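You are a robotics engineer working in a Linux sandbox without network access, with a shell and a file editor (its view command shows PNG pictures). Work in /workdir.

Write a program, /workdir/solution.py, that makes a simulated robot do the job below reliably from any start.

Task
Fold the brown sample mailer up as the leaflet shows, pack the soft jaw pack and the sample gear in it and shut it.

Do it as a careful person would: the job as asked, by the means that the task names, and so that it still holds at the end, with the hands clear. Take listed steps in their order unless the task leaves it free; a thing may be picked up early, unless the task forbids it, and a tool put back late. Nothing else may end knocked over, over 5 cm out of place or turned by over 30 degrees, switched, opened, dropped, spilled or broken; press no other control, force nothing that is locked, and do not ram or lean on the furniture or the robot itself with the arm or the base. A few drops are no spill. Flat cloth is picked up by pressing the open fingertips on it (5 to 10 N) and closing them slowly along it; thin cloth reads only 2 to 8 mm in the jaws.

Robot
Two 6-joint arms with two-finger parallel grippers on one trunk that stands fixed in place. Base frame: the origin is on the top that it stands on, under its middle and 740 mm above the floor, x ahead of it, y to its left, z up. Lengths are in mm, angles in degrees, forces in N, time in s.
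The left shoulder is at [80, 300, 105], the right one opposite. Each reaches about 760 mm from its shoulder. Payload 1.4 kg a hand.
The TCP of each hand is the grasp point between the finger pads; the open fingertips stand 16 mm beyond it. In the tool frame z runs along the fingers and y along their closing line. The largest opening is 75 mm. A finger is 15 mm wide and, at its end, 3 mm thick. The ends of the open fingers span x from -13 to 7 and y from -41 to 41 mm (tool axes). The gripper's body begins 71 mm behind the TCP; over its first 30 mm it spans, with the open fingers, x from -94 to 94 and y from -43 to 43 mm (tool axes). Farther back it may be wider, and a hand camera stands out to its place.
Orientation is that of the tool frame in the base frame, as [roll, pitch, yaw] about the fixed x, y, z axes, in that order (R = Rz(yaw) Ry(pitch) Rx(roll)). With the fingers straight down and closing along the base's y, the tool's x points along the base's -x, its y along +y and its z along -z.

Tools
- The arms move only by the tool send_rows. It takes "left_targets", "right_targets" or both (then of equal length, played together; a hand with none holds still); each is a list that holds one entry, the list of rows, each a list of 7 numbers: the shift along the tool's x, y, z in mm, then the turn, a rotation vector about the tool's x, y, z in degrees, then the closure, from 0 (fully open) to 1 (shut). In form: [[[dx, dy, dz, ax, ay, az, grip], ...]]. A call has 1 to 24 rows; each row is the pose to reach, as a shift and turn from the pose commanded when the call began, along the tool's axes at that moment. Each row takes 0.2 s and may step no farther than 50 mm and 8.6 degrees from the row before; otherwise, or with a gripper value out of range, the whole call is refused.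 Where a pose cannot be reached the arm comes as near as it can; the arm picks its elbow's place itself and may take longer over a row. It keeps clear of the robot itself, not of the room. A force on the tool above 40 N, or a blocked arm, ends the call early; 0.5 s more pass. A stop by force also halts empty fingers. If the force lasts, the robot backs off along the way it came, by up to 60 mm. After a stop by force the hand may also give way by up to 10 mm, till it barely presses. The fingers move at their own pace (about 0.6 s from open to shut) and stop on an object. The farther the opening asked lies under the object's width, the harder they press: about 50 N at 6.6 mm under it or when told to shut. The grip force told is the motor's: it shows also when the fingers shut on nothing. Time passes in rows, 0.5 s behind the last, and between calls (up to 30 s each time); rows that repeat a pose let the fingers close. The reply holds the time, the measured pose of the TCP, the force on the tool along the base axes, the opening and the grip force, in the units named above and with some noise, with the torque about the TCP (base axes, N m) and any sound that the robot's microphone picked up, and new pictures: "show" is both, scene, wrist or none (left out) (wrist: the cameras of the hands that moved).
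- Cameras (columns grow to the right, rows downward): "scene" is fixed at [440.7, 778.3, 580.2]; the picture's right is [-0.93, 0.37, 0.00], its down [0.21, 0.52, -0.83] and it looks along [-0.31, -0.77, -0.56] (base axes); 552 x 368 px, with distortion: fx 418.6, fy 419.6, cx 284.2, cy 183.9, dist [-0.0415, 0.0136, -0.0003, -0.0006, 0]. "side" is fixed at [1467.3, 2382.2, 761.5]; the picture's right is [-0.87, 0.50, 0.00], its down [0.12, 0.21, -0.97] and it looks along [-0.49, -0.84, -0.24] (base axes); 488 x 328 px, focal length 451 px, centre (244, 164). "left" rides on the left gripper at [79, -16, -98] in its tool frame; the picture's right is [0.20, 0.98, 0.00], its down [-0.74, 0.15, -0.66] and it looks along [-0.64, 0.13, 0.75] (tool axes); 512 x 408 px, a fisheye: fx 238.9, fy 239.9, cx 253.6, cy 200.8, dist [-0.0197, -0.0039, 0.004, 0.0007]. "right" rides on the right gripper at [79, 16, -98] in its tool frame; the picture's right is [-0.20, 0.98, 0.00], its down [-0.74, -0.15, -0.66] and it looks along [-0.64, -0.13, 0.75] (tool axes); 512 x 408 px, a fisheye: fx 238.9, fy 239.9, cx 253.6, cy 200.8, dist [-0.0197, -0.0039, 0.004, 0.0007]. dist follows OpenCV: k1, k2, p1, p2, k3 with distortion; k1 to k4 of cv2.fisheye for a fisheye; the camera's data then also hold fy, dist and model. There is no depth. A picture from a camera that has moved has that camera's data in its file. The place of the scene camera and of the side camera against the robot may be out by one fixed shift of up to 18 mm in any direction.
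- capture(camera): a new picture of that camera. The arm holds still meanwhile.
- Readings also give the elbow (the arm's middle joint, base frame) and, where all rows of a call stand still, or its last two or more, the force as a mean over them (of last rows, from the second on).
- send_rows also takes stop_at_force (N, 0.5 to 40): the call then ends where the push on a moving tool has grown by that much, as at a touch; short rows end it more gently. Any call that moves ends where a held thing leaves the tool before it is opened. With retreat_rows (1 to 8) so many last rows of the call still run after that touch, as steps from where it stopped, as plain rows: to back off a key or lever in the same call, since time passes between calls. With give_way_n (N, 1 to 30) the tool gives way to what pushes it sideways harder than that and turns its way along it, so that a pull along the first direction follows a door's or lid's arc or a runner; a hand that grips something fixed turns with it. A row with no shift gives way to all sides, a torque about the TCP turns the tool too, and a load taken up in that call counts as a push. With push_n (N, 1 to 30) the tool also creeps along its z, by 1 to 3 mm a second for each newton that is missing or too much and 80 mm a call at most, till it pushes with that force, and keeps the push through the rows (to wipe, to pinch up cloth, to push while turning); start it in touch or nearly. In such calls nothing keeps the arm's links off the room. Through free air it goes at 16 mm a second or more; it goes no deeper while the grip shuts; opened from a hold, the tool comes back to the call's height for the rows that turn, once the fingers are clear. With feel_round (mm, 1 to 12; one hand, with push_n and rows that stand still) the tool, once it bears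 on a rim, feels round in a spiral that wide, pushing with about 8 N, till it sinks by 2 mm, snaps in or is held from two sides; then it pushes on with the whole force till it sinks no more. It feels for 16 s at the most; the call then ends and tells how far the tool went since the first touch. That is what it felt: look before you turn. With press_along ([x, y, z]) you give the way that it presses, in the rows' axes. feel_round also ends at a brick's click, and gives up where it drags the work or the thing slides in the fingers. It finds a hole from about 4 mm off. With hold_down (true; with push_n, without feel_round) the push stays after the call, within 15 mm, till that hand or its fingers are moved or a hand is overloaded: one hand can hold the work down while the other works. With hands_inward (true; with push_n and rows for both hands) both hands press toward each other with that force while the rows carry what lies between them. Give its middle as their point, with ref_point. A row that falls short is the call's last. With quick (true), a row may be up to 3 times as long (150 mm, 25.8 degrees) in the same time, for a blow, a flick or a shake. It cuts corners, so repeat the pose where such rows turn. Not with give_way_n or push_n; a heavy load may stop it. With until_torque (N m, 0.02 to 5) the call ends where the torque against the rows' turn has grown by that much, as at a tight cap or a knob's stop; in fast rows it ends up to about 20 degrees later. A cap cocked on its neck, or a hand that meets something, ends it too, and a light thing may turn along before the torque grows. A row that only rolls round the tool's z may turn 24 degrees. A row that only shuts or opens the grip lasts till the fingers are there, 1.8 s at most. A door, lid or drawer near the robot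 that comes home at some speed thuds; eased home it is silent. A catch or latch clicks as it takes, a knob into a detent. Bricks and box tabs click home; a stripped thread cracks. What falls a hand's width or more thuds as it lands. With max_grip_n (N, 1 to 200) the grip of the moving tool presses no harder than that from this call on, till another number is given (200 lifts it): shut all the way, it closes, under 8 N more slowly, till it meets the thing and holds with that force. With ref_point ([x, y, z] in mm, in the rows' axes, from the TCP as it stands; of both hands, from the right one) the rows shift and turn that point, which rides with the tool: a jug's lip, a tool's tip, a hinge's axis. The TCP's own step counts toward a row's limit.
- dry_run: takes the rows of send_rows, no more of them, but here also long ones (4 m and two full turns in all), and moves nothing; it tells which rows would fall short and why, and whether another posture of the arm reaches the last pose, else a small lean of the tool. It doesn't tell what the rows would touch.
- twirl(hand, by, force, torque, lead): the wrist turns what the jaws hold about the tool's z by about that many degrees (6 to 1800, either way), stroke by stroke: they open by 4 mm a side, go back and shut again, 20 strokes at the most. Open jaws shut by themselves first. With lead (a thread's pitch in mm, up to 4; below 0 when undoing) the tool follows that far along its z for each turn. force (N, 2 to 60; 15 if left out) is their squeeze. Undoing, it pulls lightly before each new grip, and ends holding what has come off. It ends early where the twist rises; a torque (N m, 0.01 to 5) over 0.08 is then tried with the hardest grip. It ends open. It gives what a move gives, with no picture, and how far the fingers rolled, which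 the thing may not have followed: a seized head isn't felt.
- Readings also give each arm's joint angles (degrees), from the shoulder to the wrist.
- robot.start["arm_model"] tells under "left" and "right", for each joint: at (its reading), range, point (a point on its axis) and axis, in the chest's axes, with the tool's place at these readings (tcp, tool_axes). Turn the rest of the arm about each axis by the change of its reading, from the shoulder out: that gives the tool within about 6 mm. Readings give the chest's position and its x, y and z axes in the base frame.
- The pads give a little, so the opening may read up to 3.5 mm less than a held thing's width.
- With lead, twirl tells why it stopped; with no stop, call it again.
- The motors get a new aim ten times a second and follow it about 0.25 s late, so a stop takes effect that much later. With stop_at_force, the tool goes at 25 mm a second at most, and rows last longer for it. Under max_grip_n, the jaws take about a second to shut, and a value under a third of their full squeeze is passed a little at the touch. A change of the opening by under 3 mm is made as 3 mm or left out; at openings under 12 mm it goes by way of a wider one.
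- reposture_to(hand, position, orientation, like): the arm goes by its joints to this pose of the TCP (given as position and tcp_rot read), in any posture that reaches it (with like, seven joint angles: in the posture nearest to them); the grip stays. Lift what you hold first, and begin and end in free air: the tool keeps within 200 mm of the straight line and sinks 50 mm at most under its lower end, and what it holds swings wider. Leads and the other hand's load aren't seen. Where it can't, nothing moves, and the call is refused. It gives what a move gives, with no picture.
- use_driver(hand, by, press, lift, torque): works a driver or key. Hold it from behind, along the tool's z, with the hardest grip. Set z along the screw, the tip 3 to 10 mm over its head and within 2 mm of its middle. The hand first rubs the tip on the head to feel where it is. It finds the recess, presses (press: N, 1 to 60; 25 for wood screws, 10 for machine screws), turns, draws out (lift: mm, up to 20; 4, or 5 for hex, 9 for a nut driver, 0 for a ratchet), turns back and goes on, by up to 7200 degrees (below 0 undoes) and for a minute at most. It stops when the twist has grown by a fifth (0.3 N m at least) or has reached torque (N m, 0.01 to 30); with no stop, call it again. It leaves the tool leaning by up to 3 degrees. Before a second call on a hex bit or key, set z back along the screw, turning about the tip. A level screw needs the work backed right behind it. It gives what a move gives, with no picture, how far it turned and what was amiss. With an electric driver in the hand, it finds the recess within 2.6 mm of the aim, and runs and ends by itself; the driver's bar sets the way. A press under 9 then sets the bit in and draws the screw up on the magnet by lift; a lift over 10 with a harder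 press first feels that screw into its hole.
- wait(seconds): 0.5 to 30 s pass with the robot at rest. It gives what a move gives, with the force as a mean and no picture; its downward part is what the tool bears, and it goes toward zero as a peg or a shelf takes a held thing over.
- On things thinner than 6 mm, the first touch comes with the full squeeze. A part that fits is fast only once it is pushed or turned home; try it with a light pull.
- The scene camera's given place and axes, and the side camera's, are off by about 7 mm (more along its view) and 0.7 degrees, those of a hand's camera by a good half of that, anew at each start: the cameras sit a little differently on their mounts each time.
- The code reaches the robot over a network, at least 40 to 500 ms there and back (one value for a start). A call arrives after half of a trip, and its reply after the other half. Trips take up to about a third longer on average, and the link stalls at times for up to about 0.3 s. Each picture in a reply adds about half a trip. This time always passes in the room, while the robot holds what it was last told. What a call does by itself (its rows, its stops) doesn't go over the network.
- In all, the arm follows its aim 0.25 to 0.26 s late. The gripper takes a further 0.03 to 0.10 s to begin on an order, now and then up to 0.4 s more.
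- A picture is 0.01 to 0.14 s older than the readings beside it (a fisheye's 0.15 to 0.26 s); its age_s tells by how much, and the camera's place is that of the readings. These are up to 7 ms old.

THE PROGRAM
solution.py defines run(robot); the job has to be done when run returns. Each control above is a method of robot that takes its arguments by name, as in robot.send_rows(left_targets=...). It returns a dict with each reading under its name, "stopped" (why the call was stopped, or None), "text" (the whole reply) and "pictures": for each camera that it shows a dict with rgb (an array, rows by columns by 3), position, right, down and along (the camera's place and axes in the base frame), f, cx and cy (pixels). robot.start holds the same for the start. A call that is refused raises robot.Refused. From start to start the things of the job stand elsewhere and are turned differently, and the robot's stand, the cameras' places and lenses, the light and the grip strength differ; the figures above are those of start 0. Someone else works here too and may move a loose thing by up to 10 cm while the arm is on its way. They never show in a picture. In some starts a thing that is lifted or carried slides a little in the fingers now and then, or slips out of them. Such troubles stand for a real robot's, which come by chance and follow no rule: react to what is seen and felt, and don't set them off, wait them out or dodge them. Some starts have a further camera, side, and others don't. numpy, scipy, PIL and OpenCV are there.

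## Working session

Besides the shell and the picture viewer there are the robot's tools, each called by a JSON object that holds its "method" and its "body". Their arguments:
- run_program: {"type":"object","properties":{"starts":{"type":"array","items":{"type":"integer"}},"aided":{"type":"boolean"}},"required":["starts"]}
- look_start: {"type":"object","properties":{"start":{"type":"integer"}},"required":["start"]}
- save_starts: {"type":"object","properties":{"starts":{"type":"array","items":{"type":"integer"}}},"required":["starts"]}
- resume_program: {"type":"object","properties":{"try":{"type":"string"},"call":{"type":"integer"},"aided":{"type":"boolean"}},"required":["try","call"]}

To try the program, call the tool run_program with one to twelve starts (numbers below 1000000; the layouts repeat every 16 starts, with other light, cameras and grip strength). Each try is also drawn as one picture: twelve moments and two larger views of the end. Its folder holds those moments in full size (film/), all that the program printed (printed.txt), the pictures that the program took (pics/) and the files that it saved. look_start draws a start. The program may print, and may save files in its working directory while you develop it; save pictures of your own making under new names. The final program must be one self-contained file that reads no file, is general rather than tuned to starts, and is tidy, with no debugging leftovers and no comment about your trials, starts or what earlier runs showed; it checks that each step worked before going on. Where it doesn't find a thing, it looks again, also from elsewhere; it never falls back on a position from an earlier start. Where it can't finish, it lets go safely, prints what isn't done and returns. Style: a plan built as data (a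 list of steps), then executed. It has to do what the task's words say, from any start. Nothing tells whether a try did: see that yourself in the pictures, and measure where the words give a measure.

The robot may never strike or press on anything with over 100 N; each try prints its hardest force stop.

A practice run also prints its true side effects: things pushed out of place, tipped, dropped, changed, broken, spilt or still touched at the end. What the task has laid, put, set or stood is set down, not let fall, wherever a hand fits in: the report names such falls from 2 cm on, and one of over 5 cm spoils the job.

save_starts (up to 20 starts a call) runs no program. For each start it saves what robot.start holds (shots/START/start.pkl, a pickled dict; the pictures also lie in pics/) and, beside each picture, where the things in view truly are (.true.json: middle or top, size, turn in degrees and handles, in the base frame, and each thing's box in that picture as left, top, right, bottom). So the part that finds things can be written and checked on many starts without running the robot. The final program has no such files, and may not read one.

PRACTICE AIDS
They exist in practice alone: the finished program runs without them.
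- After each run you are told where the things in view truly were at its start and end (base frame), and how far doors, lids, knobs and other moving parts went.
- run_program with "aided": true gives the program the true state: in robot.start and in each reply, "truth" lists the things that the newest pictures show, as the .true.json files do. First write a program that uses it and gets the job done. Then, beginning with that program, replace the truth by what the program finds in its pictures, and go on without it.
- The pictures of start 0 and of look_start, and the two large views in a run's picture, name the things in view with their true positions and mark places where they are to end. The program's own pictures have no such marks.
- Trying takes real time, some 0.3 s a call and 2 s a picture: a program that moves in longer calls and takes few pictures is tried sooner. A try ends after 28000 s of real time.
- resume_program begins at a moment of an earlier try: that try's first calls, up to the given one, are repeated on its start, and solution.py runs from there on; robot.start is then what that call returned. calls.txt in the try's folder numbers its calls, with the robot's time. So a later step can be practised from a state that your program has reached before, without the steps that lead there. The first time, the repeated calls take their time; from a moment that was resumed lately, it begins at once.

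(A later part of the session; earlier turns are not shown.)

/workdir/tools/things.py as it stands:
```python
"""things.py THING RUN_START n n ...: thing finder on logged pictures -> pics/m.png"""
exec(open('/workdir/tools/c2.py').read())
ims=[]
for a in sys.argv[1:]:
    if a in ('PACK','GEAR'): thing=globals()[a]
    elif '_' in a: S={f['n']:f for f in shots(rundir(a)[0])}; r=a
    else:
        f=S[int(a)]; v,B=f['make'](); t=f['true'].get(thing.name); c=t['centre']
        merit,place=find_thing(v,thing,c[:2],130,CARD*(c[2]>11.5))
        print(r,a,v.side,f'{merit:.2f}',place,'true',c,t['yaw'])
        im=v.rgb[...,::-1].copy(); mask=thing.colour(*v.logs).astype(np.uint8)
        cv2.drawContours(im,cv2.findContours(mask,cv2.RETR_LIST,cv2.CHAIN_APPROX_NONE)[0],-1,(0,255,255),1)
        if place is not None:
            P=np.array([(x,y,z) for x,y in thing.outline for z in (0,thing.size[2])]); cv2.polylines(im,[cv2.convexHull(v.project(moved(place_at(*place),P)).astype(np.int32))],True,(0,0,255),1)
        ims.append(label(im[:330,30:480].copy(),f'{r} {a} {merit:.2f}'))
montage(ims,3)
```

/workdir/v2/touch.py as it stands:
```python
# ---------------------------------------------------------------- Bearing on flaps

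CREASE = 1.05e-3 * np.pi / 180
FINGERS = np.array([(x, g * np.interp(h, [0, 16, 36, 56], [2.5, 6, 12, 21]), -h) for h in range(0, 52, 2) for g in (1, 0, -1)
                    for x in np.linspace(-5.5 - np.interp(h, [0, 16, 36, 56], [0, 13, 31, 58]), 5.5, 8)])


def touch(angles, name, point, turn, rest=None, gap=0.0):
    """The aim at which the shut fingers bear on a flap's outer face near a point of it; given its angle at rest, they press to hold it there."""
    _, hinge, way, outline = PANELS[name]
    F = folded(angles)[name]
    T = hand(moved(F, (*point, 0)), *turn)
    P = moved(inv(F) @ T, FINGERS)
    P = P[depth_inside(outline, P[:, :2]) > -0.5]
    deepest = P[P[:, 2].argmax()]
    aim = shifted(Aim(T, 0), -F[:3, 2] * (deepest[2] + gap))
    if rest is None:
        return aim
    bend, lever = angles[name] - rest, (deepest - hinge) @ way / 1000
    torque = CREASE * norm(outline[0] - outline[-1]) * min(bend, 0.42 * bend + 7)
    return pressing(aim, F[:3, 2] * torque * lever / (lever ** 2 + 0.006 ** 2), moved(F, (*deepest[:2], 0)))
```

```bash
cd /workdir && cat v2/ops2.py v2/plan.py
```

```text
# ---------------------------------------------------------------- Steps: the things to pack

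SEARCH = [((290, 330, 125), 75, 5, 15), ((230, 200, 110), 60, 0, 0), ((380, 350, 110), 90, 0, 10), ((250, 400, 110), 50, 5, 10), ((280, 150, 130), 85, 15, 10)]


def find(rig, thing):
    """Seeks a thing on the table, first on the side where it was last seen; gives the picture that shows it."""
    sides = sorted(SIDES, key=lambda s: -SIGN[s] * rig.things.get(thing, (0, 1 if thing is PACK else -1))[1])
    for watch in SEARCH:
        for s in sides:
            park(rig, OTHER[s])
            go_watch(rig, s, *watch)
            view = rig.picture(s)
            merit, place = find_thing(view, thing, (230, 220 * SIGN[s]), 260)
            if merit > 0.78:
                rig.things[thing] = place
                return view
    raise Trouble(f"the {thing.name} is not to be found")


def over(rig, place, z, lean, width):
    return rig.on_table(hand((*place[:2], z), place[2], lean), width)


def glide(rig, a, b, lean):
    """From one place to another, just clear of the table."""
    return [over(rig, place, 13, lean, 0) for place in np.linspace(a, b, 8)]


def best_grip(rig, thing, lean, goal):
    """How to take a thing and glide it to the place that goal(hand, yaw) gives: how easy it is, the hand, and the hand's place and yaw."""
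    x, y, yaw = rig.things[thing]
    ways = [(s, np.array([x, y, wrapped(yaw + turn)])) for s in SIDES for turn in thing.turns]
    ways = [(rig.ease(s, [over(rig, at, z, lean, 75) for z in (6, 70)] + glide(rig, at, goal(s, at[2]), lean), card=True), s, at) for s, at in ways]
    return max(ways, key=lambda way: min(way[0], 14) - abs(way[2][2]) / 40 + SIGN[way[1]] * y / 100)


def take(rig, thing, s, at, lean):
    """Looks at the thing from above, and takes it; gives the hand's place and yaw."""
    park(rig, OTHER[s])
    for _ in range(4):
        rig.travel(s, over(rig, at, 70, lean, 75), max_grip_n=25)
        merit, place = find_thing(rig.picture(s), thing, at, 130)
        if merit < 0.7:
            break
        before, rig.things[thing] = at, place
        at = np.r_[place[:2], at[2] + (wrapped(2 * (place[2] - at[2])) / 2 if thing is PACK else 0)]
        if norm(at - before) < 20:
            rig.move({s: [over(rig, at, 35, lean, 75)]}, 15)
            merit, place = find_thing(rig.picture(s), thing, at, 40)
            if merit < 0.6 or norm(place[:2] - at[:2]) > 10:
                continue
            rig.note(f"{thing.name[-4:]} {merit:.2f} {place[:2] - at[:2]}")  #D
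            at[:2] = (at[:2] + place[:2]) / 2
            rig.move({s: [over(rig, at, 6, lean, 75)]}, 12)
            rig.shut(s)
            rig.held[s] = thing
            convey(rig, s, [over(rig, at, 13, lean, 0)], 7)
            del rig.things[thing]
            return at
    raise Trouble(f"the {thing.name} is not where it was")


def convey(rig, s, aims, mm):
    rig.move({s: aims}, mm)
    if abs(rig.opening(s) + 1 - rig.held[s].size[1]) > 6:
        raise Trouble(f"the {rig.held.pop(s).name} is not in the fingers")


def put_down(rig, s, aim, up=50):
    """Sets what is held down with a light press, and draws the opened fingers away."""
    free = aim._replace(width=rig.held[s].size[1] + 12)
    convey(rig, s, [aim, pressing(aim, -3 * Z), pressing(aim, -3 * Z)], 6)
    del rig.held[s]
    rig.move({s: [raised(free, 1)] * 3 + [backed(free, 30), raised(free, up)]}, 15)


def swept(rig, points):
    """How near the blank comes to each point while it is turned round."""
    places = np.vstack([rig.belief.place(), stations(rig.belief.place(), SIDEWAYS), stations(SIDEWAYS, FACING)])
    return cKDTree(np.vstack([moved(place_at(*place), EDGE_PLACE)[:, :2] for place in places])).query(points)[0]


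def footprint(thing, place):
    return moved(place_at(*place), [(x * k, y * k, 0) for x, y in thing.outline for k in (0.35, 1)])[:, :2]


def set_aside(rig, thing, view):
    """Moves a thing to a bare spot beside the mailer's way, from where it is easy to pack."""
    g = np.sign(rig.things[thing][1])
    spots = np.array([(x, g * y) for x in range(280, 321, 10) for y in range(300, 391, 10)], float)
    cost = (200 * litter(view, spots, 46, footprint(thing, rig.things[thing])) + np.maximum(thing.size[0] / 2 + 40 - swept(rig, spots), 0)
            + norm(spots - (295, 320 * g), axis=1) / 12)

    def goal(s, yaw):
        return np.r_[spots[cost.argmin()], 0 if thing is PACK else np.clip(yaw, -70, 70)]

    lean = 0 if best_grip(rig, thing, 0, goal)[0] > 7 else -15
    _, s, at = best_grip(rig, thing, lean, goal)
    at = take(rig, thing, s, at, lean)
    place = goal(s, at[2])
    rig.note(f"aside {place}")  #D
    convey(rig, s, glide(rig, at, place, lean), 18)
    put_down(rig, s, over(rig, place, 6, lean, 0))
    rig.things[thing] = place


def clear_away(rig, thing):
    """Sees to it that a thing lies out of the way of the turning blank and of the hands."""
    for _ in range(3):
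        view = find(rig, thing)
        if swept(rig, footprint(thing, rig.things[thing])).min() > 32:
            return True
        set_aside(rig, thing, view)
    return False


def packed(rig, thing):
    """Looks into the box: whether the thing lies on its bottom."""
    for s in sorted(SIDES, key=lambda s: norm(rig.tips(s)[:2, 3])):
        park(rig, OTHER[s])
        rig.travel(s, Aim(hand((-5, -30 * SIGN[s], 110), 180, 22), 75))
        view = rig.picture(s)
        rig.study(view)
        merit, place = find_thing(view, thing, rig.belief.place(), 100, CARD)
        rig.note(f"inside {merit:.2f}")  #D
        if merit > 0.45 and (abs(moved(inv(rig.belief.mailer()), (*place[:2], 0))[:2]) < (45, 75)).all():
            rig.inside[thing] = moved(inv(rig.belief.mailer()), (*place[:2], 0))[1]
            return True
    return False


def pack(rig, thing):
    lean = 28
    if rig.attempt and packed(rig, thing):
        return True

    def beside(s, yaw=None):
        x, y, turn = rig.belief.place()
        return np.array([max(x, 290), y + 225 * SIGN[s], wrapped(turn + 180)])

    for _ in range(3):
        view = find(rig, thing)
        ease, s, at = best_grip(rig, thing, lean, beside)
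        if ease > 2:
            break
        set_aside(rig, thing, view)
    x, y = (-3, 30) if thing is PACK else (-6, 32)
    y *= -np.sign(sum(rig.inside.values())) or -SIGN[s]

    def inside(z, shift=0):
        return Aim(hand((x + shift, y, z), 180, lean), 0)

    park(rig, OTHER[s])
    approach(rig, s, inside(115)._replace(width=75))
    at = take(rig, thing, s, at, lean)
    convey(rig, s, glide(rig, at, beside(s), lean) + [over(rig, beside(s), 88, lean, 0), inside(88)], 25)
    for shift in (0, 7, -7, 13, -13):
        convey(rig, s, [inside(85, shift), inside(56, shift), inside(56, shift)], 12)
        rig.note(f"z{rig.tips(s)[2, 3]:.0f} w{rig.opening(s)}")  #D
        if rig.tips(s)[2, 3] < 61:
            convey(rig, s, [inside(18, shift)], 14)
            put_down(rig, s, inside(8, shift), 100)
            return packed(rig, thing)
    raise Trouble(f"the {thing.name} does not go into the box")


# ---------------------------------------------------------------- Steps: the lid


def lid_frame(angle):
    """On the lid's crease, with z along the lid and x towards its inner side."""
    return pose(rot(Y, angle), (-57, 0, 63))


def inspect(rig, name, s):
    """The angle of a fold of the lid, seen from close beside the box, first by this hand."""
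    for s, *where in [(s, (10, -140, 120), 172, 10, -40), (OTHER[s], (10, -140, 120), 172, 10, -40), (s, (40, -135, 115), 160, 18, -32)]:
        rig.travel(s, mirrored(Aim(hand(*where), 0), SIGN[s]))
        if rig.look(s) and name not in rig.belief.unsure():
            break
    return fold_angle(rig, name)


def hold_lid(rig, g):
    """The hand that isn't on side g takes the lid by its top and presses the box down through it."""
    s = worker(-g)

    def grasp(lid, width=0, down=0, ahead=0):
        F = lid_frame(lid)
        T = pose(rot(Y, -8), moved(F, (ahead, -50, 98))) @ hand((0, 0, 0), 90, 52)
        return mirrored(pressing(Aim(T, width), -down * F[:3, 2]), g)

    approach(rig, s, backed(grasp(fold_angle(rig, "lid"), 50, ahead=3), 70), max_grip_n=50)
    grip_card(rig, s, grasp(rig.belief.angles()["lid"], 50, ahead=3), "the lid")
    rig.move({s: [grasp(-10), grasp(-10, 0, 6)]})
    rig.belief.expect("lid", -10, 3)
    rig.belief.shake(2, 1)


def fold_wing(rig, g):
    """Bends a wing round until it lies almost flat on the lid, so that it springs back no farther than square."""
    s, F, name = worker(g), lid_frame(-10), side_part(g, "wing")

    def push(angle, width=70, bearing=True, radius=32):
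        way = np.array([np.sin(np.radians(angle)), np.cos(np.radians(angle)), 0])
        p = (0, 87, 70) + radius * way
        aim = Aim(F @ hand(p, np.interp(angle, [45, 135], [250, 264]), 63) @ pose(p=(0, -width / 2, 0)), width)
        force = F[:3, :3] @ np.cross(way, Z) * np.interp(angle, [0, 135], [0.3, 3.3]) * bearing
        return mirrored(pressing(aim, force, moved(F, p)), g)

    rest = inspect(rig, name, s) if name in rig.belief.unsure() else rig.belief.angles()[name]
    park(rig, s)
    hold_lid(rig, g)
    behind, free = push(rest - 35, 50 if rest < 45 else 70, False, 44), push(80, 70, False)
    approach(rig, s, shifted(behind, (0, 70 * g, 20)), max_grip_n=50)
    rig.belief.expect(name, 90, 7)
    rig.move({s: [shifted(behind, (0, 40 * g, 0)), behind]})
    rig.move({s: [push(a) for a in np.linspace(rest - 10, 135, 9)] + [push(140, 45), push(148, 30, False)] + [push(155, 17 - 3 * rig.attempt, False)] * 2}, 10)
    rig.wait(4)
    rig.spy(s, "wing held")  #D
    rig.move({s: [push(135, 45, False), push(110, 70, False), free, shifted(free, (0, 50 * g, 10))]}, 15)
    release(rig, OTHER[s], 50)
    rig.belief.expect("lid", -18, 6)
    rig.belief.shake(3, 2)
    return inspect(rig, name, s) > 85


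def hold_side(rig, g):
    """The hand that isn't on side g presses on the top of its side wall."""
    s, holder = worker(-g), mirrored(Aim(hand((-10, -93.5, 65), 172, 10, -40), 0), g)
    park(rig, OTHER[s])
    approach(rig, s, backed(holder, 70))
    hold(rig, s, holder, 18)
    rig.note(f"holder {rig.tips(s)[:3, 3]}")  #D
    if rig.tips(s)[2, 3] < 54:
        raise Trouble(f"the {s} hand has slid off the side wall")


def bend_tuck(rig, g):
    s = worker(g)

    def grasp(lid, tuck, width=0, torque=0):
        F = lid_frame(lid) @ pose(rot(Y, tuck), (0, 0, 109.5))
        return mirrored(Aim(F @ hand((0, 12, 24), 270, 45), width, np.array([(0, 0, 0), (0, torque, 0)])), g)

    def around():
        return grasp(rig.belief.angles()["lid"] - 4, min(rig.belief.angles()["tuck"] + 18, 60), 50)

    fold_angle(rig, "tuck")
    hold_side(rig, g)
    approach(rig, s, shifted(around(), (0, 105 * g, 0)), max_grip_n=40)
    grip_card(rig, s, around(), "the tuck flap")
    rig.belief.expect("tuck", 60, 7)
    rig.belief.expect("lid", -20, 6)
    rig.move({s: [grasp(-25, 50, 0, 0.1), grasp(-30, 80, 0, 0.15), grasp(-32, 108, 0, 0.2)]})
    rig.wait(4)
    rig.spy(s, "bent")  #D
    rig.move({s: [grasp(-28, 85), grasp(-24, 65)]})
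    release(rig, s, 40)
    let_go(rig, OTHER[s])
    rig.belief.shake(2, 1)
    return inspect(rig, "tuck", OTHER[s]) > 50


# Shutting: the angles of lid and tuck flap, how far up the lid the rear fingertip bears, the hand's tilt, the opening, and the push on each.
SHUT = np.array([(-20, 61, 92, -2, 70, 0, 0), (10, 61, 94, -8, 75, 0.8, 0), (44, 61, 94, -12, 75, 1.3, 0), (46, 61, 86, -9, 56, 1.4, 0),
                 (48, 88, 84, 10, 45, 0.6, 2.4), (52, 111, 84, 30, 36, 1.8, 4.1), (62, 111, 84, 39, 36.5, 2, 4.1), (69, 106, 84, 42, 38.5, 1.8, 3.5),
                 (74, 100, 86, 30, 60, 3, 0), (88, 90, 92, 5, 70, 4, 0), (90, 90, 92, 5, 70, 12, 0)])


def shut_lid(rig, g):
    """One finger lowers the lid while the other bends the tuck flap in, so that it passes inside the front wall."""
    s, rest = worker(g), fold_angle(rig, "lid")

    def push(u, gap=0.0):
        lid, tuck, up, tilt, width, on_lid, on_tuck = row_at(SHUT, u)
        F = lid_frame(max(rest, lid) if u >= 1 else np.interp(u, [0, 1], [rest, max(rest, lid)]))
        p = moved(F, (-1.5 - gap, np.interp(u, [1, 2], [45, 5]), up))
        T = pose(rot(Y, tilt), p) @ hand((width / 2, 0, 3), 270, np.interp(u, [1, 2], [55, 35]))
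        return mirrored(pressing(Aim(T, width), on_lid * spoke(-lid) + on_tuck * spoke(-lid - tuck)), g)

    hold_side(rig, g)
    approach(rig, s, shifted(push(0, 15), (0, 85 * g, 0)), max_grip_n=20)
    rig.belief.expect("lid", 70, 15)
    rig.move({s: [push(0, 15)]})
    rig.move({s: [push(u) for u in np.linspace(0, 5, 16)[1:]]}, 12)
    trim = push(5).T[:3, 3] - rig.tips(s)[:3, 3]
    rig.spy(s, "shut5")  #D
    rig.move({s: [shifted(push(u), trim) for u in np.linspace(5, 7, 7)[1:]]}, 12)
    rig.spy(s, "shut7")  #D
    rig.move({s: [shifted(push(u), trim) for u in np.linspace(7, 10, 10)[1:]]}, 12)
    rig.wait(4)
    let_go(rig, s, 60)
    let_go(rig, OTHER[s])
    rig.belief.expect("lid", 88, 15)
    rig.belief.expect("tuck", 88, 3)
    rig.belief.shake(3, 2)
    park(rig, s)
    rig.wait(5)
    shut = inspect(rig, "lid", OTHER[s]) > 86
    if not shut:
        rig.belief.expect("tuck", 65, 12)
    park(rig, *SIDES)
    return shut
# ---------------------------------------------------------------- The plan

# action gives whether it has worked. place: where the mailer has to lie for it.
Step = namedtuple("Step", "what action args place tries", defaults=[(), None, 4])

PLAN = [
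    Step("find the mailer", find_mailer, tries=2),
    Step("make room on the side of the soft jaw pack", clear_away, (PACK,)),
    Step("make room on the side of the sample gear", clear_away, (GEAR,)),
    Step("lift the front wall", lift_front, tries=7),
    Step("stand the front wall up", raise_front),
    Step("lift the tuck flap", lift_tuck, (), SIDEWAYS, 7),
    Step("stand the back wall up", raise_back, (), SIDEWAYS),
    Step("lift the edge of the first side", lift_side, (-1,), FACING, 7),
    Step("lift the edge of the second side", lift_side, (1,), FACING, 7),
    Step("fold in the ears of the second side", fold_ears, (1,), FACING),
    Step("fold in the ears of the first side", fold_ears, (-1,), FACING),
    Step("roll in the first side", roll_side, (-1,), FACING),
    Step("roll in the second side", roll_side, (1,), FACING),
    Step("pack the soft jaw pack", pack, (PACK,), FACING, 6),
    Step("pack the sample gear", pack, (GEAR,), FACING, 6),
    Step("fold in the first wing", fold_wing, (1,), FACING),
    Step("fold in the second wing", fold_wing, (-1,), FACING),
    Step("bend the tuck flap", bend_tuck, (1,), FACING),
    Step("shut the lid", shut_lid, (1,), FACING),
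]


def free_hands(rig):
    """Sets down what is held, opens the fingers a little and draws them back."""
    for s in sorted(SIDES, key=lambda s: rig.load[s].any()):
        try:
            here = Aim(rig.tips(s), rig.width[s])
            if s in rig.held and rig.opening(s) > 30:
                rig.move({s: [shifted(here, ((0, 185 * -SIGN[s], here.T[2, 3]) - here.T[:3, 3]) * (here.T[2, 3] > 50))]})
                put_down(rig, s, raised(rig.aim(s), 7 - here.T[2, 3]))
            elif norm(here.T[:3, 3] * (1, 1, 2)) < 330:
                free = here._replace(width=min(rig.opening(s) + 20, 75))
                rig.move({s: [here, free, free, backed(free, 50)]}, 12)
        except Trouble:
            pass
        rig.held.pop(s, None)


def carry_out(rig, step):
    """Tries a step until it has worked; after a trouble the hands let go and the mailer is sought again."""
    lost = False
    for rig.attempt in range(step.tries):
        try:
            if lost:
                free_hands(rig)
                rig.belief.loosen(rig.belief.unsure(), 25)
                if step.action is not find_mailer:
                    locate(rig)
            lost = False
            if step.place:
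                bring(rig, step.place)
            if step.action(rig, *step.args):
                return True
            print(f"  failed {rig.n}", rig.status())  #D
        except Trouble as trouble:
            print(f"Could not {step.what} yet: {trouble}.")
            print(f"  {rig.n}", rig.status())  #D
            lost = True
        rig.tries = getattr(rig, "tries", 0) + 1  #D
        if rig.attempt + 1 >= (4 if step.tries > 6 else 2) and os.path.exists("/workdir/impatient"): break  #D
    return False


def run(robot):
    rig = Rig(robot)
    for k, step in enumerate(PLAN):
        if k < getattr(rig, "next", 0): continue  #D
        rig.next, rig.tag = k, step.what; rig.mark(k)  #D
        if k and os.path.exists("/workdir/stop.txt") and k >= int(open("/workdir/stop.txt").read()): return  #D
        if not carry_out(rig, step):
            print("Not done: " + "; ".join(later.what for later in PLAN[k:]) + ".")
            free_hands(rig)
            return
        print(f"{k}@{rig.n}", rig.status())  #D
        if os.path.exists("/workdir/probe.py"): exec(open("/workdir/probe.py").read(), dict(globals(), rig=rig, k=k))  #D
    print("The mailer is folded, packed and shut.")
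_run = run  #D
def run(robot):  #D
    try: _run(robot)  #D
    finally: Rig.save(None)  #D
```

```bash
cd /workdir && cat v2/rig.py v2/belief.py v2/touch.py v2/things.py
```

```text
# ---------------------------------------------------------------- Moving and looking

STIFFNESS = np.array([80, 80, 80, 10, 10, 10.0])
FRICTION = np.array([0.2, 0.4, 0.4, 0.3, 0.3, 0.35])
LONGEST_LEAD = 92
GOOD_FIT = 0.5

# In the mailer's frame: the pose of the point between the fingertips, the opening, and the force and the torque (N m) to press with.
Aim = namedtuple("Aim", "T width load", defaults=[np.zeros((2, 3))])


def pressing(aim, force, at=None):
    """The aim with a further force, which acts at a point or else between the fingertips."""
    lever = np.zeros(3) if at is None else np.asarray(at) - aim.T[:3, 3]
    return aim._replace(load=aim.load + [force, np.cross(lever, force) / 1000])


def shifted(aim, by):
    return aim._replace(T=pose(p=by) @ aim.T)


def raised(aim, by):
    return shifted(aim, (0, 0, by))


def backed(aim, by):
    """The aim drawn back along the fingers."""
    return Aim(aim.T @ pose(p=(0, 0, -by)), aim.width)


def mirrored(aim, g):
    """The aim for the mailer's left side (g = 1), or its mirror image for the right side (g = -1)."""
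    S = np.diag([1, g, 1, 1.0])
    return Aim(S @ aim.T @ S, aim.width, aim.load * [(1, g, 1), (g, 1, g)])


class Rig:
    """Moves the fingertips to true places in the mailer's frame, and keeps the belief up to date."""

    def __init__(self, robot):
        self.robot, self.last, self.clicks, self.attempt = robot, dict(robot.start), 0, 0
        self.things, self.held, self.inside = {}, {}, {}
        self.belief = Belief({s: inv(self.reading(s)) @ Cam(robot.start["pictures"][s]).T for s in SIDES})
        self.width = {s: self.opening(s) for s in SIDES}
        self.sent, self.goal, self.load, self.drag = {}, {}, {}, {}
        self.settle()

    def call(self, name, **args):
        try:
            reply = getattr(self.robot, name)(**args)
        except self.robot.Refused as refusal:
            raise Trouble(f"{name} was refused: {refusal}")
        self.last.update(reply)
        self.clicks += sum(line.count("click") for line in reply["text"].split("\n") if line.startswith("heard"))
        return reply

    def reading(self, s):
        return pose(Rotation.from_euler("xyz", self.last[s + "_tcp_rot"], degrees=True).as_matrix(), self.last[s + "_position"])

    def joints(self, s):
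        return ik(s, self.reading(s))

    def opening(self, s):
        return self.last[s + "_gripper_width"]

    def tips(self, s):
        """Where the point between the fingertips is now, in the mailer's frame."""
        return inv(self.belief.mailer()) @ self.belief.tool(s, self.joints(s)) @ TIP

    def aim(self, s):
        """The aim that the hand was last sent to."""
        M = self.belief.mailer()
        return Aim(inv(M) @ self.belief.tool(s, self.goal[s]) @ TIP, self.width[s], self.load[s] @ M[:3, :3])

    def on_table(self, T, width):
        """The aim for a pose that is given in the robot's frame."""
        return Aim(inv(self.belief.mailer()) @ T, width)

    def settle(self):
        """Makes the poses that the arms are in their commanded poses."""
        for s in SIDES:
            self.sent[s], self.goal[s], self.load[s], self.drag[s] = self.reading(s), self.joints(s), np.zeros((2, 3)), np.zeros(6)
            self.call("reposture_to", hand=s, position=list(self.last[s + "_position"]), orientation=list(self.last[s + "_tcp_rot"]))

    def tool(self, T):
        return self.belief.mailer() @ T @ inv(TIP)

    def solve(self, s, T):
        q = self.belief.joints(s, self.tool(T))
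        if not ((LO < q) & (q < HI)).all():
            raise Trouble(f"the {s} hand cannot reach {self.tool(T)[:3, 3].round()}")
        return q

    def ease(self, s, aims, card=False):
        """How easily a hand reaches these aims; with card, the standing card counts too."""
        room = Room(s, [], self.belief.mailer(), self.belief.angles() if card else {})
        return room.ease(np.array([ik(s, self.tool(aim.T)) for aim in aims]), aims[0].width)

    def travel(self, s, aim, **options):
        """Goes to an aim through free air."""
        M, other = self.belief.mailer(), OTHER[s]
        balls = [part[0] for part in arm_balls(other, [ik(other, self.tool(self.tips(other)))], self.opening(other))]
        balls += [(x, y, 0, thing.size[0] / 2 + 4) for thing, (x, y, _) in self.things.items()]
        self.solve(s, aim.T)
        q, widths = Room(s, balls, M, self.belief.angles()).route(ik(s, self.tool(self.aim(s).T)), ik(s, self.tool(aim.T)), (self.width[s], aim.width))
        way = [Aim(inv(M) @ T @ TIP, aim.width + 6 * np.trunc((width - aim.width) / 6)) for T, width in zip(fk(s, q), widths)]
        self.move({s: way[:0:-2][::-1] + [aim]}, 48, 12, **options)

    def move(self, paths, mm=25, deg=6, **options):
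        """Plays a list of aims for each hand, in step with each other, at so many mm and degrees a row."""
        rows, here = {s: [] for s in paths}, {s: self.aim(s) for s in paths}
        try:
            for k in range(max(map(len, paths.values()))):
                there = {s: path[min(k, len(path) - 1)] for s, path in paths.items()}
                count = int(np.ceil(max(max(*apart(here[s].T, there[s].T) / (mm, deg), norm(here[s].load - there[s].load) / 5, 0.5) for s in paths)))
                for s, (a, b) in ((s, (here[s], there[s])) for s in paths):
                    for t in np.arange(1, count + 1) / count:
                        load = (a.load + (b.load - a.load) * t) @ self.belief.mailer()[:3, :3].T
                        rows[s].append((self.command(s, self.solve(s, between(a.T, b.T, t)), load), b.width))
                here = there
            self.send(rows, **options)
        except Trouble:
            self.settle()
            raise

    def command(self, s, q, load):
        """The pose to command so that the soft joints come to q while the fingertips press with that load."""
        self.drag[s] = np.clip(self.drag[s] + (q - self.goal[s]) / 0.5, -1, 1)
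        self.goal[s], self.load[s] = q, load
        J = jacobian(s, q)
        lead = J.T @ np.r_[load[0] / 1000, load[1]] / STIFFNESS
        lead /= max(1, norm(J[:3] @ lead) / LONGEST_LEAD)
        return fk(s, np.clip(q + np.degrees(lead) + FRICTION * self.drag[s], LO + 0.5, HI - 0.5))

    def send(self, rows, **options):
        """Sends poses with openings, cut into steps and calls that the robot takes."""
        steps, before = {s: [] for s in rows}, dict(self.sent)
        for row in zip(*rows.values()):
            count = 1 + int(max(max(apart(before[s], T) / (48, 8.4)) for s, (T, _) in zip(rows, row)))
            for s, (T, width) in zip(rows, row):
                steps[s] += [(between(before[s], T, t), width) for t in np.arange(1, count + 1) / count]
                before[s] = T
        total = len(steps[next(iter(steps))])
        for k in range(0, total, 24):
            targets = {}
            for s, part in steps.items():
                targets[s + "_targets"] = [[[*difference(self.sent[s], T).tolist(), float(np.clip(1 - width / 75, 0, 1))] for T, width in part[k:k + 24]]]
                self.sent[s], self.width[s] = part[k:k + 24][-1]
            reply = self.call("send_rows", **targets, **options)
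            let_slip = re.match(r"stopped in row (\d+).*left the tool", reply["stopped"] or "")
            if let_slip and not self.held:
                rest = {s: steps.get(s, [(self.sent[s], self.width[s])] * total)[min(k + int(let_slip[1]), total) - 1:] for s in SIDES}
                self.sent = {s: self.reading(s) for s in SIDES}
                return self.send(rest)
            if reply["stopped"] or "out of reach" in reply["text"]:
                raise Trouble(reply["stopped"] or "a pose was out of reach")

    def shut(self, s):
        """Shuts the fingers where they are, and waits until they press."""
        self.send({s: [(self.sent[s], 0)]})
        for _ in range(4):
            if self.last[s + "_grasp_force"] < 8:
                self.wait(0.5)

    def wait(self, seconds):
        self.call("wait", seconds=seconds)

    def picture(self, s):
        """A picture from a hand's camera, with the joints' readings and the camera's true pose."""
        view = View(self.call("capture", camera=s)["pictures"][s])
        view.side, view.joints = s, self.joints(s)
        view.T = self.belief.mailer() @ self.belief.eye(s, view.joints)
        for g in (1, -1):
            view.hide((FINGER_CORNERS + (0, self.opening(s) / 2, 0)) * (1, g, 1), self.belief.mount(s))
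        return view

    def look(self, s):
        return self.study(self.picture(s))

    def study(self, view):
        """Takes in what a picture shows of the mailer, with the folds that are yet to be sought; False if it doesn't fit."""
        fit = self.belief.fit(view)
        if fit["score"] < 0.8:
            other = self.belief.moved_to(seek_card([view], self.belief.angles(), self.belief.place(), 18, 6))
            if other.fit(view)["score"] > max(fit["score"] + 0.12, GOOD_FIT):
                self.note(f"shifted {other.place() - self.belief.place()} {fit['score']:.2f}")  #D
                self.belief, fit = other, other.fit(view)
        if fit["score"] < GOOD_FIT:
            return False
        belief = self.belief
        (eye, angles), sought = fit["state"], belief.unsure()
        for name, doubt in sought.items():
            if NAMES.index(PANELS[name][0]) in belief.known_panels():
                angle = scan_fold(view, eye, angles, belief.known_panels() + borne_by(name), name, doubt)
                if angle is not None:
                    angles[name] = angle
                    belief.expect(name, angle, 2)
        belief.accept(fit if sought == belief.unsure() else belief.fit(view))
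        return True

    def seek(self, views, mm, deg):
        """Finds the mailer anew, within so many mm and degrees of where it was."""
        before = self.belief
        self.belief = before.moved_to(seek_card(views, before.angles(), before.place(), mm, deg))
        if any([self.study(view) for view in views]):
            return True
        self.belief = before
        return False
# ---------------------------------------------------------------- What is known of the arms and the mailer

FOLDS = NAMES[1:]


def slopes(f, x, h=0.01):
    y = f(x)
    return np.array([(f(x + h * e) - y) / h for e in np.eye(len(x))]).T


class Belief:
    """A Kalman filter over each arm's hidden errors, the mailer's place and the angles of its folds."""

    JOINTS = {"left": slice(0, 6), "right": slice(18, 24)}
    STAND = {"left": slice(6, 12), "right": slice(24, 30)}
    MOUNT = {"left": slice(12, 18), "right": slice(30, 36)}
    PLACE, ANGLES = slice(36, 39), slice(39, None)

    def __init__(self, mounts):
        arm = [1, 0.5, 0.7, 2.5, 1.5, 1.7, 3, 3, 2, 0.2, 0.4, 0.5, 4, 4, 6, 0.4, 0.4, 0.4]
        self.P = np.diag(np.r_[arm, arm, 10, 10, 3, np.full(len(FOLDS), 0.2)] ** 2)
        self.x = np.zeros(len(self.P))
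        for s in SIDES:
            self.x[self.STAND[s]] = (0, 0, -1.5, 0, -0.7, 0)
        self.mounts = mounts

    def mailer(self, x=None):
        return place_at(*(self.x if x is None else x)[self.PLACE])

    def place(self):
        return self.x[self.PLACE].copy()

    def angles(self):
        return dict(zip(FOLDS, self.x[self.ANGLES]))

    def unsure(self):
        """The folds that have yet to be sought in a picture, with their doubts."""
        return {name: doubt for name, doubt in zip(FOLDS, np.sqrt(self.P.diagonal()[self.ANGLES])) if doubt > 5}

    def known_panels(self):
        return list(set(range(len(NAMES))).difference(*map(borne_by, self.unsure())))

    def tool(self, s, q, x=None):
        """Where the tool truly is when the joints read q."""
        x = self.x if x is None else x
        return nudge(np.eye(4), x[self.STAND[s]]) @ fk(s, q + x[self.JOINTS[s]])

    def joints(self, s, T):
        """What the joints read when the tool truly is at T."""
        return ik(s, inv(nudge(np.eye(4), self.x[self.STAND[s]])) @ T) - self.x[self.JOINTS[s]]

    def mount(self, s, x=None):
        return nudge(self.mounts[s], (self.x if x is None else x)[self.MOUNT[s]])

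    def eye(self, s, q, x=None):
        """The hand's camera in the mailer's frame."""
        return inv(self.mailer(x)) @ self.tool(s, q, x) @ self.mount(s, x)

    def measure(self, f, value, doubt):
        H = slopes(f, self.x)
        K = self.P @ H.T @ inv(H @ self.P @ H.T + np.diag(np.full(len(H), doubt) ** 2))
        self.x = self.x + K @ (value - f(self.x))
        self.P = self.P - K @ H @ self.P

    def see_fingertips(self, view, width):
        """Takes in where a picture shows the open fingertips."""
        tips, pixels = [(6, k * (width / 2 + 1.2), 15.5) for k in (1, -1)], find_fingertips(view, self.mount(view.side), width)
        if pixels is not None:
            self.measure(lambda x: view.project(tips, self.mount(view.side, x)).ravel(), pixels.ravel(), 0.4)

    def shake(self, mm, deg):
        """The mailer may have slid."""
        self.P[self.PLACE, self.PLACE] += np.diag([mm, mm, deg]) ** 2

    def loosen(self, names, deg):
        """These folds may have changed."""
        for name in names:
            i = self.ANGLES.start + FOLDS.index(name)
            self.P[i, i] = max(self.P[i, i], deg ** 2)

    def assume(self, i, value, doubt):
        self.x[i], self.P[i], self.P[:, i] = value, 0, 0
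        self.P[i, i] = doubt ** 2

    def put(self, place, mm, deg):
        for k, doubt in enumerate((mm, mm, deg)):
            self.assume(self.PLACE.start + k, place[k], doubt)

    def moved_to(self, place):
        """A copy of the belief that has the mailer roughly at another place."""
        other = copy.deepcopy(self)
        other.put(place, 12, 4)
        return other

    def expect(self, name, angle, doubt):
        self.assume(self.ANGLES.start + FOLDS.index(name), angle, doubt)

    def fit(self, view):
        """Fits a picture of the mailer; accept() takes the result in."""
        s, q = view.side, view.joints
        T, angles = self.eye(s, q), self.x[self.ANGLES]
        H = slopes(lambda x: np.r_[difference(T, self.eye(s, q, x)), x[self.ANGLES]], self.x)
        S = H @ self.P @ H.T + np.diag(np.r_[[0.6] * 3, [0.25] * 3, [0.3] * len(FOLDS)] ** 2)
        spread = 1.5 * np.sqrt(np.trace(S[:3, :3])) + 4 * np.sqrt(np.trace(S[3:6, 3:6]))
        reaches = [r for r in (20, 12) if r < 2.5 * spread] + [7, 4, 2.5]

        def state(d):
            return nudge(T, d), dict(zip(FOLDS, angles + d[6:]))

        fit = fit_card(view, state, self.known_panels(), S, reaches)
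        K = self.P @ H.T @ inv(S)
        return dict(fit, state=state(fit["x"]), mean=self.x + K @ fit["x"], spread=self.P - K @ (S - fit["cov"]) @ K.T)

    def accept(self, fit):
        self.x, self.P = fit["mean"], fit["spread"]
# ---------------------------------------------------------------- Bearing on flaps

CREASE = 1.05e-3 * np.pi / 180
FINGERS = np.array([(x, g * np.interp(h, [0, 16, 36, 56], [2.5, 6, 12, 21]), -h) for h in range(0, 52, 2) for g in (1, 0, -1)
                    for x in np.linspace(-5.5 - np.interp(h, [0, 16, 36, 56], [0, 13, 31, 58]), 5.5, 8)])


def touch(angles, name, point, turn, rest=None, gap=0.0):
    """The aim at which the shut fingers bear on a flap's outer face near a point of it; given its angle at rest, they press to hold it there."""
    _, hinge, way, outline = PANELS[name]
    F = folded(angles)[name]
    T = hand(moved(F, (*point, 0)), *turn)
    P = moved(inv(F) @ T, FINGERS)
    P = P[depth_inside(outline, P[:, :2]) > -0.5]
    deepest = P[P[:, 2].argmax()]
    aim = shifted(Aim(T, 0), -F[:3, 2] * (deepest[2] + gap))
    if rest is None:
        return aim
    bend, lever = angles[name] - rest, (deepest - hinge) @ way / 1000
    torque = CREASE * norm(outline[0] - outline[-1]) * min(bend, 0.42 * bend + 7)
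    return pressing(aim, F[:3, 2] * torque * lever / (lever ** 2 + 0.006 ** 2), moved(F, (*deepest[:2], 0)))
# ---------------------------------------------------------------- Finding the things to pack

# size: length, width (across the grip) and height. turns: the yaws of the hand, against the thing's own, that can grip it.
Thing = namedtuple("Thing", "name size outline turns colour")
PACK = Thing("soft jaw pack", (85, 45, 20), ((42.5, 22.5), (-42.5, 22.5), (-42.5, -22.5), (42.5, -22.5)), (0, 180),
             lambda r, g, b: (b - g > 0.15) & (b - r > 0.3))
GEAR = Thing("sample gear", (52, 52, 18), tuple((25 * np.cos(a), 25 * np.sin(a)) for a in np.arange(16) * np.pi / 8), range(0, 360, 20),
             lambda r, g, b: (g - b > 0.45) & (r - g > 0.05) | (abs(r - g - 0.05) < 0.07) & (g > 5.42))


def find_thing(view, thing, about, reach, floor=0.0):
    """Where the thing's shape covers its colour best, within reach of a point: how well (0 to 1), and its place."""
    mask = cv2.morphologyEx(thing.colour(*view.logs).astype(np.uint8), cv2.MORPH_CLOSE, np.ones((7, 7), np.uint8))
    corners = np.array([(x, y, floor + z) for x, y in thing.outline for z in (0, thing.size[2])])
    clear = (view.blind == 0) | (mask > 0)

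    def shape(place, scale=1.0):
        image = np.zeros_like(mask)
        uv = view.project(moved(place_at(*place), corners * (scale, scale, 1)))
        cv2.fillConvexPoly(image, cv2.convexHull(np.clip(8 * uv, -8000, 12000).astype(np.int32)), 1, shift=3)
        return image > 0

    def merit(place):
        inside = shape(place)
        both, size = np.count_nonzero(inside & blob), np.count_nonzero(inside)
        return both / (max(np.count_nonzero(inside & clear), 0.8 * size, 150) + np.count_nonzero(blob) - both)

    grid = np.stack(np.meshgrid(*[np.arange(c - reach, c + reach, 3.0) for c in about[:2]]), -1)
    plan = remapped(mask.astype(np.float32), view.project(np.dstack([grid, np.full(grid.shape[:2], floor + 0.7 * thing.size[2])])))
    peaks = cv2.GaussianBlur(plan, (0, 0), 4) - cv2.GaussianBlur(plan, (0, 0), 12)
    found = [(0, None)]
    while peaks.max() > 0.25 and len(found) < 5:
        centre = grid.reshape(-1, 2)[peaks.argmax()]
        peaks[norm(grid - centre, axis=2) < 45] = 0
        blob = (mask > 0) & np.any([shape((*centre, yaw), 1.6) for yaw in range(0, 180, 30)], 0)
        place = max((np.r_[centre, yaw] for yaw in range(0, 180, 20)), key=merit)
        for step in (8, 8, 4, 4, 2, 2, 1, 1):
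            for axis in np.eye(3):
                place = max((place + k * step * axis for k in (0, 1, -1)), key=merit)
        around = shape(place, 1.6) & ~shape(place) & clear
        on_table = around.any() and np.mean((view.brown + mask)[around] == 0) > 0.45
        found.append((merit(place) * (floor > 0 or on_table and not shape(place)[[0, -1]].any()), place))
    return max(found, key=lambda pair: pair[0])


def litter(view, spots, radius, besides):
    """The share of the table round each spot that isn't bare; what lies at the points besides doesn't count."""
    disc = np.array([(x, y) for x in range(-radius, radius + 1, 4) for y in range(-radius, radius + 1, 4) if np.hypot(x, y) <= radius])
    xy = spots[:, None] + disc
    tones = remapped(view.tones, view.project(np.dstack([xy, 0 * xy[..., 0]])))
    odd = (abs(tones - np.median(tones, (0, 1))) > (0.45, 0.25, 0.25)).any(2)
    return (odd & (norm(xy[:, :, None] - besides, axis=3).min(2) > 20)).mean(1)
```

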